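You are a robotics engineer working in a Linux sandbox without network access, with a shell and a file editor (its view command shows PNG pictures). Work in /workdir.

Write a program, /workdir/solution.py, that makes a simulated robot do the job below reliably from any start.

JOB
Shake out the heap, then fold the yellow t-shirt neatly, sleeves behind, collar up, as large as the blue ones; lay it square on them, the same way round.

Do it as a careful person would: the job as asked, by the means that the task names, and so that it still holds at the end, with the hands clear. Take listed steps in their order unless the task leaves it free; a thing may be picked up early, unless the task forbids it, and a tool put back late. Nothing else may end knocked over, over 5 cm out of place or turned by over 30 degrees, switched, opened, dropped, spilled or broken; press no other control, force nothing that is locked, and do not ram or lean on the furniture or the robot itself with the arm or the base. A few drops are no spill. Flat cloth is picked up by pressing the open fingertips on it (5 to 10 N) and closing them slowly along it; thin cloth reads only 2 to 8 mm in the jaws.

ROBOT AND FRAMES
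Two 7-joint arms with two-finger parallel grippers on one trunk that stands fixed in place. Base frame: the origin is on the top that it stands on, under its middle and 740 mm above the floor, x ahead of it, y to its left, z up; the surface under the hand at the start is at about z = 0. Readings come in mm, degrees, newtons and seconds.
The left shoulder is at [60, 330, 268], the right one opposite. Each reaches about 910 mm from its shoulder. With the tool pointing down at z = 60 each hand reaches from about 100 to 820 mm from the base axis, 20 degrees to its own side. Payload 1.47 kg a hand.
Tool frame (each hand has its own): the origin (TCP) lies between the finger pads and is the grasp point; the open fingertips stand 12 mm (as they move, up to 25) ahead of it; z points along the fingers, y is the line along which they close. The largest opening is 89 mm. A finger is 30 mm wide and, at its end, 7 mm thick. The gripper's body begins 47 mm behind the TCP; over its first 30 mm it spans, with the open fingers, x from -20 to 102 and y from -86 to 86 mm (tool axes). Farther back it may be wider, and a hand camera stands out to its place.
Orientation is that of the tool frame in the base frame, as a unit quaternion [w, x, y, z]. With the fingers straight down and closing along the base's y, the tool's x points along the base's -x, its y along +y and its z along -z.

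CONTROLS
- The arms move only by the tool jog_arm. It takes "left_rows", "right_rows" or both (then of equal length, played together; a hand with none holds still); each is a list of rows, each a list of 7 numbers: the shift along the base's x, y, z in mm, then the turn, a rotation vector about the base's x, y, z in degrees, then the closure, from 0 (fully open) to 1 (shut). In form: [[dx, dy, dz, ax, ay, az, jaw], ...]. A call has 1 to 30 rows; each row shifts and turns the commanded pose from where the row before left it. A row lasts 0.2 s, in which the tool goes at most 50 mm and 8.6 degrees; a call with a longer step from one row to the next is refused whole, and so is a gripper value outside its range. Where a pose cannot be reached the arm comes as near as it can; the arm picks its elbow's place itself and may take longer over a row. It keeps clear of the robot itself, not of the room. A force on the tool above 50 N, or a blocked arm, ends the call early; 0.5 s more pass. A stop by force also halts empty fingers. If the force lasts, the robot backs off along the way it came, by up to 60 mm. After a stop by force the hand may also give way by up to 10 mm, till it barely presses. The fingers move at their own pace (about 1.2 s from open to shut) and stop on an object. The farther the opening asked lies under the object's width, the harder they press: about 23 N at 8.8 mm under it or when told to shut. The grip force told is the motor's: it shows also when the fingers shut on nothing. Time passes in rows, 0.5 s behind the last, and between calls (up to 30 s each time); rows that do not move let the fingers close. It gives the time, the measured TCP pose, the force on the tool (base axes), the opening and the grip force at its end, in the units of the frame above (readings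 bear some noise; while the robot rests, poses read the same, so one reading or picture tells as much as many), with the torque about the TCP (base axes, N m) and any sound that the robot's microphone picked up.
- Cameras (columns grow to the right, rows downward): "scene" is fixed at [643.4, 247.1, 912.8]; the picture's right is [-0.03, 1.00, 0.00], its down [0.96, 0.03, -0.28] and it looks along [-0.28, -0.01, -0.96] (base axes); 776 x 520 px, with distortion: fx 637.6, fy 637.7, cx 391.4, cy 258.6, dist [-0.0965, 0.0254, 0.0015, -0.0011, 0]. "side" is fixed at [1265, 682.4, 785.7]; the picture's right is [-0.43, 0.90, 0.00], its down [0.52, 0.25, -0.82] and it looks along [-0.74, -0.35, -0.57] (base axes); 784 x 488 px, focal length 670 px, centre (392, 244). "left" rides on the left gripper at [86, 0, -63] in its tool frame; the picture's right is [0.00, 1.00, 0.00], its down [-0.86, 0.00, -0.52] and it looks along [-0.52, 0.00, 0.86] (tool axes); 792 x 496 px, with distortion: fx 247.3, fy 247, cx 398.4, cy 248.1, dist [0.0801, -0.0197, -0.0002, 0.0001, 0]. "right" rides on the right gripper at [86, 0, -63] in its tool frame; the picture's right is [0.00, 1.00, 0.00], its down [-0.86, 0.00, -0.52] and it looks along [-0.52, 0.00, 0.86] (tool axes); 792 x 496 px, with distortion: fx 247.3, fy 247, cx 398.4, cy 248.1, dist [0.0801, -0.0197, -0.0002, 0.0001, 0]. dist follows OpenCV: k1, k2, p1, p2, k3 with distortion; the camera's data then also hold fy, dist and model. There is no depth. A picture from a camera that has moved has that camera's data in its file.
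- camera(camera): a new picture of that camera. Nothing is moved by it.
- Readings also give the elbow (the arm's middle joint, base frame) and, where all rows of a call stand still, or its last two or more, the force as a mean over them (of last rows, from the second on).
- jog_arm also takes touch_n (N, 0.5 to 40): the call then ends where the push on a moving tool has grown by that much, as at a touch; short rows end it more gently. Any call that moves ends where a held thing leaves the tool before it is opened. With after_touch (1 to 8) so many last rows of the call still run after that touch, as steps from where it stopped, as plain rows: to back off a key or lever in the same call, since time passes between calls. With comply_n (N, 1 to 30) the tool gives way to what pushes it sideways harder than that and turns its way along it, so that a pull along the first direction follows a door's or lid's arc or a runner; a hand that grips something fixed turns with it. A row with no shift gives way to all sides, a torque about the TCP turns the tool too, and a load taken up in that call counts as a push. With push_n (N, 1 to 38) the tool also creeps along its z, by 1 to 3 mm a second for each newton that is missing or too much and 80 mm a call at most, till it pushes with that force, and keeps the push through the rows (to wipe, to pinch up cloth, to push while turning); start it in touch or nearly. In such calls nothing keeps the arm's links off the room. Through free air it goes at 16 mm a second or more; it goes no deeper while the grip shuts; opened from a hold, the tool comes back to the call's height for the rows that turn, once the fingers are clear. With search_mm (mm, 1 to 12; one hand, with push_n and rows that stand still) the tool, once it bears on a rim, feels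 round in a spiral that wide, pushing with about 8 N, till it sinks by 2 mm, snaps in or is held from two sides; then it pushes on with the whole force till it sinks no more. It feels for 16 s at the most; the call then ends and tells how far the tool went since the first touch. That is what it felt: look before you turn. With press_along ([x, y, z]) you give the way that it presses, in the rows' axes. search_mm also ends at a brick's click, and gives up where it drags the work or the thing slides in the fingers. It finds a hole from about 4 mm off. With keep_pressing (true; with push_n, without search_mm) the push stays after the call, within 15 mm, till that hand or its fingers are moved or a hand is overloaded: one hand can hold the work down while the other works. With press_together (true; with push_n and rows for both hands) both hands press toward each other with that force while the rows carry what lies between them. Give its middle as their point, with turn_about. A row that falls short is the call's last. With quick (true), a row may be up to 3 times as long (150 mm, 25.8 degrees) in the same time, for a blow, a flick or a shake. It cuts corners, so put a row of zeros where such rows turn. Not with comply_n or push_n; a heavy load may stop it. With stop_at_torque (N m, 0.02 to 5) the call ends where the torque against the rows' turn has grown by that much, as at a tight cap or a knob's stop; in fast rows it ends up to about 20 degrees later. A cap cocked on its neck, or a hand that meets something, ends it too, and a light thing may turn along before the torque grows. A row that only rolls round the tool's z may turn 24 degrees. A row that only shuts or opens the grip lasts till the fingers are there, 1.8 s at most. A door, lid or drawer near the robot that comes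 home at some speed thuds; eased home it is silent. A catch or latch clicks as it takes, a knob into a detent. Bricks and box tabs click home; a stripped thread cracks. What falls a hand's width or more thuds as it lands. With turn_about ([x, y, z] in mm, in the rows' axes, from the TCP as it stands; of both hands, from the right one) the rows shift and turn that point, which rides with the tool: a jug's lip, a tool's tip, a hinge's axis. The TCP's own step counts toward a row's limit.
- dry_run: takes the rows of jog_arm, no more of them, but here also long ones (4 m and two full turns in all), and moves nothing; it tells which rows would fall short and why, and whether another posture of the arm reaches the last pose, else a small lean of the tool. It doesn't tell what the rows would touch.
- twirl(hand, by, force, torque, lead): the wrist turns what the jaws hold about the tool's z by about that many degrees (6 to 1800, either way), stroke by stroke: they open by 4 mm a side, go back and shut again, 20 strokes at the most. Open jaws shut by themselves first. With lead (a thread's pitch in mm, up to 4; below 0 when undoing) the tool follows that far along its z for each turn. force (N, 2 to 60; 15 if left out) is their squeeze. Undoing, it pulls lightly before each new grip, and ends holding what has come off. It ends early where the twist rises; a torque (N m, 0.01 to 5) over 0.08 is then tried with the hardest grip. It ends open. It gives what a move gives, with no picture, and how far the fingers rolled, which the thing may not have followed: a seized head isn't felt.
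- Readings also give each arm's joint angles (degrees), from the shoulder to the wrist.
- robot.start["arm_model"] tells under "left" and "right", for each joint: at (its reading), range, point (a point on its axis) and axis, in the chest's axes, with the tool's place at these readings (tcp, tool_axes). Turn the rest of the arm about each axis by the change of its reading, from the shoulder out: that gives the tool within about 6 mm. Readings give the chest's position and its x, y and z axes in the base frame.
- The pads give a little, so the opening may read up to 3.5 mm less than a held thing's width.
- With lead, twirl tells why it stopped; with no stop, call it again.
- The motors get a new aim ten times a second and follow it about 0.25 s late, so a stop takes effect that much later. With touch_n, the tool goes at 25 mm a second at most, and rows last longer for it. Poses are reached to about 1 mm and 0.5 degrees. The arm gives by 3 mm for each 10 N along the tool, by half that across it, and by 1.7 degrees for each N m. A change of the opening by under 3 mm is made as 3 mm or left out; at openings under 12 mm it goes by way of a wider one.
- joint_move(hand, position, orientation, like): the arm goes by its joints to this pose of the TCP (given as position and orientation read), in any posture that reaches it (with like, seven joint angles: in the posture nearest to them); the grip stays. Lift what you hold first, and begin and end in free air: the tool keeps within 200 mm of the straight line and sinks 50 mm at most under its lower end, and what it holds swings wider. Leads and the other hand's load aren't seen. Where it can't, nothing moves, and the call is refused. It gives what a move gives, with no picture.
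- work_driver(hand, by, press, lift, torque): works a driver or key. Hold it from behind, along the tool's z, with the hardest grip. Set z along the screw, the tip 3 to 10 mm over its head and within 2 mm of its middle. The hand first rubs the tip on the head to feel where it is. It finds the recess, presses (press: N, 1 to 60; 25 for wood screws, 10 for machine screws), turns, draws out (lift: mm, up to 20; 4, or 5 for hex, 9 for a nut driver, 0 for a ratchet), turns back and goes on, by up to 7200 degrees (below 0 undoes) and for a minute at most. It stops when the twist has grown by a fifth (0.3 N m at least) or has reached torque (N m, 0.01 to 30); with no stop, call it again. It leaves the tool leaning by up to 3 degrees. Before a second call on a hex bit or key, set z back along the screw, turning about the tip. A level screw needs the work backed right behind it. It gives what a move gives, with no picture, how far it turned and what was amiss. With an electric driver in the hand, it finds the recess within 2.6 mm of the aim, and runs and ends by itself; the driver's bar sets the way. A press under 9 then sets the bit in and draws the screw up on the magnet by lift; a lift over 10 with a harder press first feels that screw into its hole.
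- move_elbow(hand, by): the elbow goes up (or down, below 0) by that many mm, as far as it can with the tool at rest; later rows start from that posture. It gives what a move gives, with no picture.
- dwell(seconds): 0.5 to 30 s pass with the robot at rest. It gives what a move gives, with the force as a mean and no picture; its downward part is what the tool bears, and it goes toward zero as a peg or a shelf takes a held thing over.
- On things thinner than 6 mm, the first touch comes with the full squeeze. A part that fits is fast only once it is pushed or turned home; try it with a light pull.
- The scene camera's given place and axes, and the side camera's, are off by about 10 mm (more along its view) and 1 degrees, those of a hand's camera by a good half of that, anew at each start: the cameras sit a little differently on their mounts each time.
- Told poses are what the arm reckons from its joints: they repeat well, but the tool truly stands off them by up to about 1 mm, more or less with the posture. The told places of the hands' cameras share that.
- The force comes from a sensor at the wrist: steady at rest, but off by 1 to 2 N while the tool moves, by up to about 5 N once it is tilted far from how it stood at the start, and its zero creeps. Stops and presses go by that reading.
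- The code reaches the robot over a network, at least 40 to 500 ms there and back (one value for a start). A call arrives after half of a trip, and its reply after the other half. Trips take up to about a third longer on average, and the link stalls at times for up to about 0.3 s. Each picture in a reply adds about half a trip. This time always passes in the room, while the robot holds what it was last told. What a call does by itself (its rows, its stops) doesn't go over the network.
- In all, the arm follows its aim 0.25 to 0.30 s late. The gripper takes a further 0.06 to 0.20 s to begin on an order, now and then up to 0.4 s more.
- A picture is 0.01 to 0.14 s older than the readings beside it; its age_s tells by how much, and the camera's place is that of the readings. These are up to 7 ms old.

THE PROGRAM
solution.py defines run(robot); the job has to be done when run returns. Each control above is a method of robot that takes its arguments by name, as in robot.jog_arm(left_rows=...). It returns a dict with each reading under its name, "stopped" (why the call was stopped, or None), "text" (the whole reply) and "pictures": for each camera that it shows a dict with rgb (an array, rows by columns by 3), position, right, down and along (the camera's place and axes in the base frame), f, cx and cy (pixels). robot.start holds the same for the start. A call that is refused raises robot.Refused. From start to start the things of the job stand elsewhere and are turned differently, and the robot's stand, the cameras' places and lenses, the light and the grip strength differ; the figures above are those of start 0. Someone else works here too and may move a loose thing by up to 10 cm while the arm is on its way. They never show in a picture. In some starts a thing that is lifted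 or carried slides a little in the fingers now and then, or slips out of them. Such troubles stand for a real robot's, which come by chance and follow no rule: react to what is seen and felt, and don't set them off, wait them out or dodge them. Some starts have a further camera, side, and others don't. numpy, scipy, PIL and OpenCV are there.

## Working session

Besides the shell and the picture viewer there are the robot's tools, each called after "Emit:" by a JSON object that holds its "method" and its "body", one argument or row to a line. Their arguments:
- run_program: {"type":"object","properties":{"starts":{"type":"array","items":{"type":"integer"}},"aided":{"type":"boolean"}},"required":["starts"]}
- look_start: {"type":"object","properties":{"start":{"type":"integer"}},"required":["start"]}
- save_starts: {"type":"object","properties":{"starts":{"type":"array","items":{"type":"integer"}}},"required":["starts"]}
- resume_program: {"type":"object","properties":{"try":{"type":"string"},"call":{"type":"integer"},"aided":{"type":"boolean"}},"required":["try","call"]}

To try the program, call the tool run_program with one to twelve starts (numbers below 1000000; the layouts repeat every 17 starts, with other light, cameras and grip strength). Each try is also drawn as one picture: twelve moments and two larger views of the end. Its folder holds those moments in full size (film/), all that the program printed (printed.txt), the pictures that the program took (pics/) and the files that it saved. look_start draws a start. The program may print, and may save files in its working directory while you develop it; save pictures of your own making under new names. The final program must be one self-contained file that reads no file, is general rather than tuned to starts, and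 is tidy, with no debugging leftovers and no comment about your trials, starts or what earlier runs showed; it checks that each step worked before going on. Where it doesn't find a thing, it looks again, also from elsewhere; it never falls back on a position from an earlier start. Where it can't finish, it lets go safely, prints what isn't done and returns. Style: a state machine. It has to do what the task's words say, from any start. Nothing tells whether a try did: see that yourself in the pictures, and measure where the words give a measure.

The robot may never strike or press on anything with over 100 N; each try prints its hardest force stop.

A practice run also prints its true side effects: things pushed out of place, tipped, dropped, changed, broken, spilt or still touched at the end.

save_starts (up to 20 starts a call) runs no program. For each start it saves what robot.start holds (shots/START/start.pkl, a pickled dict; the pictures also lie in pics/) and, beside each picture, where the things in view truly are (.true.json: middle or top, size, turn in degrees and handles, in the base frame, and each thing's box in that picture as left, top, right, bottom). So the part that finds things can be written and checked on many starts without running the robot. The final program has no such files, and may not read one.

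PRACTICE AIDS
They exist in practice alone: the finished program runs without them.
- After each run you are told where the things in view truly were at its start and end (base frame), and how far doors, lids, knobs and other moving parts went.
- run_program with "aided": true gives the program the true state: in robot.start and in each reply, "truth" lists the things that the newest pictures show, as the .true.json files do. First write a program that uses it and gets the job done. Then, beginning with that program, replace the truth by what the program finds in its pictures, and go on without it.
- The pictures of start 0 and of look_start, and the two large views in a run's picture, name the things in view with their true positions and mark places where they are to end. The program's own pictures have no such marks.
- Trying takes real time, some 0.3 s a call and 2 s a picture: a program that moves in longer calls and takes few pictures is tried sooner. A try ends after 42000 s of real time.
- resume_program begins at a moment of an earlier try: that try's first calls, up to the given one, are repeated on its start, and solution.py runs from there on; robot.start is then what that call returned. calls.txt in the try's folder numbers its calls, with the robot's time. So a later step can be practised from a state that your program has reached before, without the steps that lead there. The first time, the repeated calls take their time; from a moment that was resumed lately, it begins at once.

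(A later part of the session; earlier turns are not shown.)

```bash
cd /workdir; wc -l src/*.py; cat src/a_geom.py src/d_sight.py
```

```text
   177 src/a_geom.py
   449 src/b_arm.py
   157 src/c_body.py
   332 src/d_sight.py
   409 src/e_moves.py
   499 src/f_plans.py
   165 src/g_eyes.py
   121 src/h_holds.py
   226 src/i_job.py
   155 src/z_weights.py
  2690 total
import base64
import collections
import contextlib
import functools
import itertools
import re
from enum import Enum

import cv2
import numpy as np
from scipy import ndimage as ndi
from scipy.optimize import least_squares
from scipy.spatial.transform import Rotation

HANDS = ("left", "right")
UP = np.array([0.0, 0.0, 1.0])
CORNERS = np.array([(-1, -1), (1, -1), (1, 1), (-1, 1)])


class Trouble(Exception):
    """A step did not work; the state machine looks again and goes on from what it sees."""


class Slip(Trouble):
    """The cloth has left a hand."""


class NoWay(Trouble):
    """The arms cannot do a step where the shirt lies."""


class Unfinished(Exception):
    """The job cannot be finished."""


# ---------------------------------------------------------------- geometry

def other(hand):
    return "left" if hand == "right" else "right"


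def by_cost(option):
    return option[0]


def norm(v):
    return np.linalg.norm(v, axis=-1)


def unit(v):
    v = np.asarray(v, float)
    return v / np.maximum(norm(v), 1e-9)[..., None]


def heading(degrees):
    """The level unit vector at this angle from the base's x."""
    a = np.radians(degrees)
    return np.stack([np.cos(a), np.sin(a), 0 * a], -1)


def bearing(v):
    return np.degrees(np.arctan2(v[..., 1], v[..., 0]))


def wrap(degrees):
    return (degrees + 180) % 360 - 180


def at_height(p, z):
    return np.array([p[0], p[1], z], float)


def spin(rotvec):
    """Rotation matrices of rotation vectors (radians)."""
    rotvec = np.asarray(rotvec, float)
    return Rotation.from_rotvec(rotvec.reshape(-1, 3)).as_matrix().reshape(rotvec.shape + (3,))


def turn_between(a, b):
    """The rotation vectors that take frames a to frames b."""
    m = b @ np.swapaxes(a, -1, -2)
    return Rotation.from_matrix(m.reshape(-1, 3, 3)).as_rotvec().reshape(m.shape[:-1])


def tool_down(yaw, lean=0.0, toward=0.0):
    """Fingers down with the tool's x at this yaw, then leant so that they point toward a bearing."""
    x = heading(yaw)
    frame = np.stack([x, np.cross(-UP, x), 0 * x - UP], -1)
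    return spin(np.radians(lean)[..., None] * np.cross(-UP, heading(toward))) @ frame


def segment_distance(p, a, b):
    a, b = np.asarray(a, float), np.asarray(b, float)
    t = np.clip((p - a) @ (b - a) / max((b - a) @ (b - a), 1e-9), 0, 1)
    return norm(p - a - t[..., None] * (b - a))


class Frame:
    """Level axes of a shirt: up points to its collar, side to the right of that. May stand for many at once."""

    def __init__(self, origin, angle):
        self.origin, self.angle = np.asarray(origin, float) * [1, 1, 0], angle
        self.up, self.side = heading(angle), heading(angle - 90)

    def __getitem__(self, index):
        return Frame(self.origin[index], self.angle[index])

    def at(self, local):
        """The places of points given as (side, up)."""
        local = np.asarray(local, float)
        origin = self.origin if local.ndim == 1 else self.origin[..., None, :]
        return origin + local @ np.stack([self.side, self.up], -2)

    def local(self, points):
        offset = points - self.origin
        return np.stack([(offset * self.side).sum(-1), (offset * self.up).sum(-1)], -1)


class Box(Frame):
    """A folded shirt or a pile of them, with its origin in the middle; the size is width and length."""

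    def __init__(self, origin, angle, size, height=0.0):
        super().__init__(origin, angle)
        self.size, self.height = np.array(size, float), height

    def __getitem__(self, index):
        return Box(self.origin[index], self.angle[index], self.size, self.height)

    def facing(self, angle):
        """The same rectangle, with that one of its four edges up which is nearest to the angle."""
        quarters = round(wrap(angle - self.angle) / 90)
        return Box(self.origin, self.angle + 90 * quarters, np.roll(self.size, quarters), self.height)

    def toward(self, goal, share):
        """Where it is after a share of the arc to the goal, turning evenly about one point."""
        turn, chord = wrap(goal.angle - self.angle), goal.origin - self.origin
        length = norm(chord) * share * np.sinc(share * turn / 360) / np.sinc(turn / 360)
        shift = length[..., None] * heading(bearing(chord) + (share - 1) * turn / 2)
        return Box(self.origin + shift, self.angle + share * turn, self.size)

    def outside(self, points):
        beyond = np.abs(self.local(points)) - self.size / 2
        return norm(np.maximum(beyond, 0)) + np.minimum(beyond.max(-1), 0)

    def corners(self, margin=0.0):
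        return self.at(CORNERS * (self.size / 2 + margin))


class View:
    """A picture with its camera's data."""

    def __init__(self, picture):
        self.rgb = picture["rgb"]
        self.position = np.array(picture["position"], float)
        self.axes = np.array([picture["right"], picture["down"], picture["along"]], float)
        self.lens = np.array([[picture["f"], 0, picture["cx"]],
                              [0, picture.get("fy", picture["f"]), picture["cy"]], [0, 0, 1.0]])
        self.dist = np.array(picture.get("dist", np.zeros(5)), float)

    def pixels(self, local):
        """Pixels of points given in the camera's axes; far outside the picture where not in view."""
        z = np.maximum(local[..., 2], 1e-3)
        x, y = local[..., 0] / z, local[..., 1] / z
        r2 = np.minimum(x * x + y * y, 100)
        (fx, _, cx), (_, fy, cy) = self.lens[:2]
        k1, k2, p1, p2, k3 = self.dist
        gain = 1 + r2 * (k1 + r2 * (k2 + r2 * k3))
        u = fx * (x * gain + 2 * p1 * x * y + p2 * (r2 + 2 * x * x)) + cx
        v = fy * (y * gain + p1 * (r2 + 2 * y * y) + 2 * p2 * x * y) + cy
        ahead = (local[..., 2] > 1) & (r2 < 1.1 * (cx * cx + cy * cy) / fx ** 2 + 0.1)
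        return np.where(ahead[..., None], np.stack([u, v], -1), -999).astype(np.float32)

    def project(self, points):
        return self.pixels((points - self.position) @ self.axes.T)

    def holds(self, pixels):
        return ((pixels > 2) & (pixels < np.array(self.rgb.shape[1::-1]) - 3)).all(-1)


# ---------------------------------------------------------------- seeing

FINGER_SPHERES = np.array([(0, side * y, z - TIP, r) for side in (-1, 1)
                           for y, z, r in ((49, 3, 15), (50, -14, 17), (54, -32, 21), (72, -48, 24))]
                          + [(0, 0, -110, 44)], float)
POLE_SPHERES = np.array([(*(np.array(a) + t * np.subtract(b, a)), radius + 8) for a, b, radius in POLE
                         for t in np.linspace(0, 1, int(norm(np.subtract(b, a)) / radius) + 2)])


def tints(rgb, blur=0.8):
    """Warmth (yellow against blue), redness (red against green) and brightness of each pixel."""
    smooth = cv2.GaussianBlur(rgb.astype(np.float32), (0, 0), blur) + 3
    red, green, blue = np.moveaxis(np.log(smooth), -1, 0)
    return (red + green) / 2 - blue, red - green, smooth.mean(2)


def yellowness(rgb):
    """Above 0 on the yellow shirt."""
    warmth, redness, brightness = tints(rgb)
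    least = 0.54 - 0.14 * np.clip((35 - brightness) / 20, 0, 1)
    return np.minimum(warmth - least, np.minimum(redness + 0.05, 0.3 + 0.2 * warmth - redness) * 3)


def blueness(rgb):
    """Above 0 on the blue shirts."""
    warmth, redness, _ = tints(rgb, 1.2)
    return np.minimum(-0.09 - warmth, -0.1 - redness)


def grey_warmth(warmth, redness, brightness):
    """The warmth of grey things in a picture: the colder of its two peaks, grey and wood."""
    usable = (brightness > 45) & (brightness < 235) & (redness > -0.2)
    counts, edges = np.histogram(warmth[usable], bins=120, range=(-0.4, 0.8))
    counts, levels = np.sqrt(ndi.gaussian_filter1d(counts.astype(float), 2.5)), (edges[1:] + edges[:-1]) / 2
    wood = ndi.maximum_filter1d(np.r_[counts[27:], np.zeros(27)], 11)
    score = (counts + 0.05 * counts.max()) * (wood + 0.25 * counts.max()) * np.exp(-((levels - 0.04) / 0.3) ** 2)
    return levels[score.argmax()]


def find_room(views, bases):
    """Fit the table's outline to the wood in the views; the walls are where no veined floor shows beyond it."""
    step = 6
    line = np.arange(-1410, 1411, step)
    cells = np.stack([*np.meshgrid(line, line, indexing="ij"), np.zeros((len(line),) * 2)], -1)
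    wood, plain, veins = np.zeros((3,) + cells.shape[:2], np.float32)
    for view in views:
        warmth, redness, brightness = tints(view.rgb, 1.2)
        warmth = warmth - grey_warmth(warmth, redness, brightness)
        telling = (brightness > 35) & (warmth > -0.2) & (warmth < 0.8) & (redness > -0.25)
        votes = np.where(telling, np.where(warmth > 0.135, 1, -1), 0).astype(np.float32)
        shade = np.log(view.rgb.mean(2, dtype=np.float32) + 5)
        grain = np.abs(cv2.GaussianBlur(shade, (0, 0), 1.5) - cv2.GaussianBlur(shade, (0, 0), 4))
        grain = cv2.medianBlur(np.clip(grain * 3000, 0, 255).astype(np.uint8), 31).astype(np.float32)
        pixels = view.project(cells)
        votes = cv2.remap(votes, pixels, None, cv2.INTER_NEAREST) * (norm(cells - view.position) < 3 * view.position[2])
        wood += votes > 0
        plain += votes < 0
        veins += (votes < 0) * cv2.remap(grain, pixels, None, cv2.INTER_NEAREST)
    score = np.where(wood > 0, 1, np.where(plain > 0, -0.6, 0)).astype(np.float32)
    fits = []
    for angle in np.arange(180.0):
        turned = cv2.warpAffine(score, cv2.getRotationMatrix2D((len(line) // 2,) * 2, -angle, 1), score.shape)
        inside = cv2.boxFilter(turned, -1, (int(TABLE_DEPTH / step), int(TABLE_LENGTH / step)),
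                               normalize=False, borderType=cv2.BORDER_CONSTANT)
        for base in bases:
            inside[np.abs(line - base @ heading(angle)) > TABLE_LENGTH / 2 - 30] = -1e8
            inside[:, np.abs(line - base @ heading(angle + 90)) > TABLE_DEPTH / 2 - 30] = -1e8
        i, j = np.unravel_index(inside.argmax(), inside.shape)
        fits.append((inside[i, j], angle, line[i], line[j]))
    _, angle, middle_u, middle_v = max(fits)
    u, v = cells @ heading(angle) - middle_u, cells @ heading(angle + 90) - middle_v
    known = (plain > 0) & (wood == 0)

    def floor_share(beyond, beside):
        strip = known & (beyond > 30) & (beyond < 300) & beside
        return (veins[strip] > 25 * plain[strip]).sum() / (50 + strip.sum())

    side = np.sign(sum(s * (floor_share(s * u - TABLE_LENGTH / 2, np.abs(v) < 300)
                            - floor_share(s * v - TABLE_DEPTH / 2, np.abs(u) < TABLE_LENGTH / 2)) for s in (1, -1))) or 1
    return Room(angle - 180 * (side < 0), side * middle_u + TABLE_LENGTH / 2, side * middle_v + TABLE_DEPTH / 2)


class TableEdges:
    """Keeps the room's place true to the table's edges, as the hands' cameras come to see them from near."""

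    def __init__(self, room):
        self.room, self.first = room, np.array([room.table.angle, room.end, room.wall])
        corners = room.table.corners()
        self.places = np.linspace(corners, np.roll(corners, -1, 0), 25)[2:-2].reshape(-1, 3)
        self.outward = np.tile(heading(room.table.angle + np.array([180, 270, 0, 90])), (21, 1))
        self.found, self.errors = self.places.copy(), np.full(len(self.places), 1e4)

    def add(self, view):
        """Find where the wood ends, across each edge, and fit the room to the surest of all that has been found.
        A view is the less sure the more it slants, and from beyond an edge it also shows the table's flank."""
        probes = self.places[:, None] + np.arange(-50, 51, 2.0)[:, None] * self.outward[:, None]
        pixels, rays = view.project(probes), self.places - view.position
        warmth = cv2.remap(tints(view.rgb)[0], pixels, None, cv2.INTER_LINEAR)
        errors = 2 + (0.01 * norm(rays) ** 2 + 100 * np.maximum(-(rays * self.outward).sum(1), 0)) / view.position[2]
        better = (view.holds(pixels).all(1) & unhidden(view.position, probes[:, ::10], view.blinds).all(1) & (errors < self.errors)
                  & (np.ptp(warmth, axis=1) < 0.5) & (warmth[:, :8].mean(1) > warmth[:, -8:].mean(1) + 0.1))
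        self.found[better] = probes[better, ndi.gaussian_filter1d(warmth[better], 2, axis=1, order=1).argmin(1)]
        self.errors[better] = errors[better]

        def misses(pose):
            return np.r_[Room(*pose).on_table(self.found) / self.errors, (pose - self.first) * [1.2, 0.1, 0.1]]

        self.room.place(*least_squares(misses, self.first, loss="soft_l1").x)


def unhidden(eye, points, spheres):
    """Whether each point can be seen from the eye past the spheres (x, y, z, radius). Eyes may be many."""
    rays = points - eye[..., None, :]
    length = norm(rays)[..., None]
    centres = spheres[..., :3] - eye[..., None, :]
    along = rays @ np.swapaxes(centres, -1, -2) / length
    nearest = np.clip(along, 0, length)
    squares = (centres ** 2).sum(-1)[..., None, :] - 2 * along * nearest + nearest ** 2
    return (squares > spheres[..., None, :, 3] ** 2).all(-1)


def with_radii(centres, radii):
    return np.concatenate([centres, np.broadcast_to(radii[:, None], centres.shape[:-1] + (1,))], -1)


def own_blinds(centres, position, frame):
    """The spheres of an arm that can stand before its own hand camera."""
    fingers = position[..., None, :] + FINGER_SPHERES[:, :3] @ np.swapaxes(frame, -1, -2)
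    return np.concatenate([with_radii(centres[..., :WRIST, :], RADII[:WRIST] + 10),
                           with_radii(fingers, FINGER_SPHERES[:, 3])], -2)


class Grid:
    """Level cells; columns run along the base's x, rows along its y."""

    def __init__(self, origin, step):
        self.origin, self.step = origin, step

    def index(self, points):
        return (np.asarray(points)[..., :2] - self.origin[:2]) / self.step

    def place(self, indices):
        indices = np.asarray(indices, float)
        return np.concatenate([self.origin[:2] + indices * self.step, 0 * indices[..., :1]], -1)

    def at(self, values, points):
        column, row = np.moveaxis(self.index(points), -1, 0)
        found = ndi.map_coordinates(values, [np.ravel(row), np.ravel(column)], order=1, mode="nearest")
        return found.reshape(row.shape)


class Chart(Grid):
    """A square as seen from above, put together from views, the most trusted first.
    What it shows is taken to lie at a height over the table or, if draped, over the table and the pile."""

    def __init__(self, centre, half, views, room, height, draped=True, step=2.0):
        super().__init__(at_height(centre, height) - [half, half, 0], step)
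        line = np.arange(int(2 * half / step) // 5 * 5) * step
        self.cells = self.origin + np.stack([*np.meshgrid(line, line), np.zeros((len(line),) * 2)], -1)
        self.cells[..., 2] += draped * room.ground(self.cells)
        self.near_table = room.on_table(self.cells) > -70
        self.source = np.full(self.cells.shape[:2], -1)
        self.layers = []
        coarse = self.cells[2::5, 2::5]
        for index, view in enumerate(views):
            pixels = view.project(self.cells)
            clear = unhidden(view.position, coarse.reshape(-1, 3), view.blinds).reshape(coarse.shape[:2])
            if view.position[2] > SHELF_HEIGHT:
                for level in (SHELF_HEIGHT, min(SHELF_HEIGHT + 200, view.position[2])):
                    crossing = coarse + (view.position - coarse) * level / view.position[2]
                    clear &= crossing @ room.axes[1] < room.wall - SHELF_DEPTH - 15
            seen = np.kron(clear, np.ones((5, 5), bool))
            seen &= view.holds(pixels)
            self.source[seen & (self.source < 0)] = index
            self.layers.append((view, pixels))

    def merged(self, measure, unknown=-1):
        """A measure of the pictures, laid out on the chart."""
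        layers = [cv2.remap(measure(view.rgb), pixels, None, cv2.INTER_LINEAR) for view, pixels in self.layers]
        merged = np.full_like(layers[0], unknown)
        for index, values in enumerate(layers):
            merged[self.source == index] = values[self.source == index]
        return merged

    def outline(self, colour, least=4000.0):
        """The outline of the largest patch of a colour, or None."""
        mask = largest_patch((self.merged(colour) > 0) & self.near_table)
        return Outline(self, mask) if mask.sum() * self.step ** 2 > least else None

    def hidden(self, points):
        """Whether no view shows these points."""
        return self.at(np.pad(self.source[1:-1, 1:-1] < 0, 1, constant_values=True).astype(float), points) > 0


def largest_patch(mask):
    labels, count = ndi.label(ndi.binary_opening(mask, iterations=1))
    if not count:
        return np.zeros_like(mask)
    return ndi.binary_fill_holes(labels == np.bincount(labels.ravel())[1:].argmax() + 1)


class Outline:
    """The outline of a patch on a grid: its rim in steps of about 8 mm, with the way inward at each."""

    def __init__(self, grid, mask):
        self.grid, self.mask = grid, mask
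        self.area = mask.sum() * grid.step ** 2
        inner, outer = (cv2.distanceTransform(m.astype(np.uint8), cv2.DIST_L2, 5) for m in (mask, ~mask))
        self.depth = (inner - outer - mask + 0.5) * grid.step
        stride = int(8 / grid.step)
        self.points = grid.place(np.argwhere(mask[::stride, ::stride])[:, ::-1] * stride)
        self.centre = self.points.mean(0)
        contour = max(cv2.findContours(mask.astype(np.uint8), cv2.RETR_EXTERNAL, cv2.CHAIN_APPROX_NONE)[0], key=len)
        line = ndi.gaussian_filter1d(grid.place(contour[::-1, 0]), 3.5 / grid.step, axis=0, mode="wrap")
        line = np.r_[line, line[:1]]
        along = np.r_[0, np.cumsum(norm(np.diff(line, axis=0)))]
        steps = np.linspace(0, along[-1], max(int(along[-1] / 8), 8), endpoint=False)
        self.rim = np.stack([np.interp(steps, along, column) for column in line.T], 1)
        self.inward = np.cross(UP, unit(ndi.gaussian_filter1d(self.rim, 2.2, axis=0, order=1, mode="wrap")))

    def inside(self, points):
        """How far inside the outline the points lie."""
        return self.grid.at(self.depth, points)

    def extent(self, start, direction):
        """How far the patch reaches from a point in a direction."""
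        steps = np.arange(0, 400.0)
        return np.max(steps[self.inside(start + steps[:, None] * direction) > 0], initial=0)

    def tip(self, near, outward):
        """The corner that points outward, near a point."""
        apart = norm(self.rim - at_height(near, 0))
        rim = self.rim[apart < max(60, apart.min() + 30)]
        out = rim @ outward
        middle = np.average(rim, 0, np.maximum(out - out.max() + 14, 0))
        return middle + outward * (out.max() - middle @ outward)

    def box(self, eye=None, height=0.0):
        """The rectangle along the patch's four edges. An eye beyond an edge also sees the flank under it."""
        angle = cv2.minAreaRect(self.rim[:, :2].astype(np.float32))[2]
        for _ in range(3):
            frame, edges, slopes = Frame(self.centre, angle), [], []
            for outward in heading(angle + np.array([-90.0, 0, 90, 180])):
                out, along = (self.rim - frame.origin) @ outward, (self.rim - frame.origin) @ np.cross(UP, outward)
                on_edge = (out > 0) & (np.abs(along - (along.max() + along.min()) / 2) < 0.36 * np.ptp(along))
                edges.append(np.percentile(out[on_edge], 60))
                slopes.append(np.polyfit(along[on_edge], out[on_edge], 1)[0])
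                if eye is not None:
                    edges[-1] -= max((eye - frame.origin) @ outward - edges[-1], 0) * height / eye[2]
            angle -= np.degrees(np.median(slopes))
        right, top, left, bottom = edges
        return Box(frame.at([(right - left) / 2, (top - bottom) / 2]), frame.angle, [right + left, top + bottom], height)

    def features(self):
        """The shape as seen from each point of the rim, in that point's own axes."""
        count = len(self.rim)
        axes = np.stack([self.inward, np.cross(self.inward, UP)], 1)
        steps = np.array([2, 4, 7, 12, 20, 34])
        steps = np.r_[steps, -steps]
        neighbours = self.rim[(np.arange(count)[:, None] + steps) % count] - self.rim[:, None]
        neighbours = neighbours @ np.swapaxes(axes, 1, 2) / (4.0 * np.abs(steps)[:, None])
        radii = np.repeat([45.0, 95, 170, 270, 390], 9)
        fan = heading(np.outer([34, 30, 26, 20, 15], np.arange(-4, 5)).ravel())[:, :2] * radii[:, None]
        around = np.tanh(self.inside(self.rim[:, None] + fan @ axes) / (0.3 * radii))
        middle = (axes @ (self.centre - self.rim)[..., None])[..., 0] / 120
        whole = np.tile([self.area / 4e4 - 2.7, count / 50 - 3.5], (count, 1))
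        return np.c_[neighbours.reshape(count, -1), around, middle, whole].astype(np.float32)


def drawn(corners):
    """The outline of a polygon."""
    grid = Grid(corners.min(0) - 40, 2.0)
    mask = np.zeros(grid.index(corners.max(0) + 40).astype(int)[::-1], np.uint8)
    return Outline(grid, cv2.fillPoly(mask, [grid.index(corners).round().astype(np.int32)], 1) > 0)


# The right half of the flat shirt's outline, from the middle of the hem.
HEM, ARMPIT, CUFF, SLEEVE_TIP = (170, 0), (170, 265), (206, 260), (262, 340)
SHOULDER_TIP, NECK_SIDE, NAPE = (149, 427), (54, 473), (0, 462)
LENGTH = NECK_SIDE[1]


def pattern(folds=None):
    """Points round the flat shirt. Folds tell for each side (1, -1) that is folded in how far out the fold lies."""
    pieces = []
    for side in (1, -1):
        corners = [HEM, ARMPIT, CUFF, SLEEVE_TIP, SHOULDER_TIP]
        if folds and side in folds:
            corners = [(folds[side], 0), (folds[side], np.interp(folds[side], *zip(NECK_SIDE, SHOULDER_TIP)))]
        corners = np.array([(0, 0), *corners, NECK_SIDE, NAPE])[::side] * [side, 1]
        pieces += [np.linspace(a, b, int(norm(b - a) / 15) + 1, endpoint=False) for a, b in zip(corners, corners[1:])]
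    return np.concatenate(pieces)


def fit_pattern(outline, points, guesses):
    """The frame near one of the guesses in which the points lie best on the outline."""
    def depths(pose):
        return np.r_[outline.inside(Frame([pose[0], pose[1], 0], pose[2] / 3).at(points)), 0.3 * (pose - first)]

    fits = []
    for guess in guesses:
        pose = first = np.r_[guess.origin[:2], 3 * guess.angle]
        for scale in (40, 7):
            fit = least_squares(depths, pose, loss="cauchy", f_scale=scale, max_nfev=25,
                                jac=lambda p: np.stack([depths(p + d) - depths(p - d) for d in np.eye(3)], 1) / 2)
            pose = fit.x
        fits.append((fit.cost, pose))
    pose = min(fits, key=by_cost)[1]
    return Frame([pose[0], pose[1], 0], pose[2] / 3)


def find_collar(views, frame, neck, height, play=24):
    """Look for the dark band of the front neckline under a point of the frame. Gives its contrast and its shift."""
    arc = np.radians(np.arange(-60, 61, 6.0))
    normal = np.stack([np.sin(arc), -np.cos(arc)], 1)
    shifts = np.stack(np.meshgrid(*[np.arange(-play, play + 1, 2.0)] * 2), -1).reshape(-1, 2)
    best = (0.0, np.zeros(2))
    for view in views:
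        probes = frame.at(neck + 70 * normal[::4]) + height * UP
        pixels = view.project(probes)
        if not (unhidden(view.position, probes, view.blinds).all() and view.holds(pixels).all()):
            continue
        shade = np.log(cv2.GaussianBlur(view.rgb.mean(2, dtype=np.float32), (0, 0), 1.1) + 5)
        for radius in (50, 58, 66):
            rings = [np.add(neck, [0, radius - 64]) + shifts[:, None] + (radius + d) * normal for d in (-11, 0, 11)]
            inner, band, outer = (cv2.remap(shade, view.project(frame.at(ring) + height * UP), None, cv2.INTER_LINEAR)
                                  for ring in rings)
            contrast = np.clip(np.minimum(inner, outer) - band, -0.1, 0.12).mean(1)
            best = max(best, (contrast.max(), shifts[contrast.argmax()]), key=lambda found: found[0])
    return best
```

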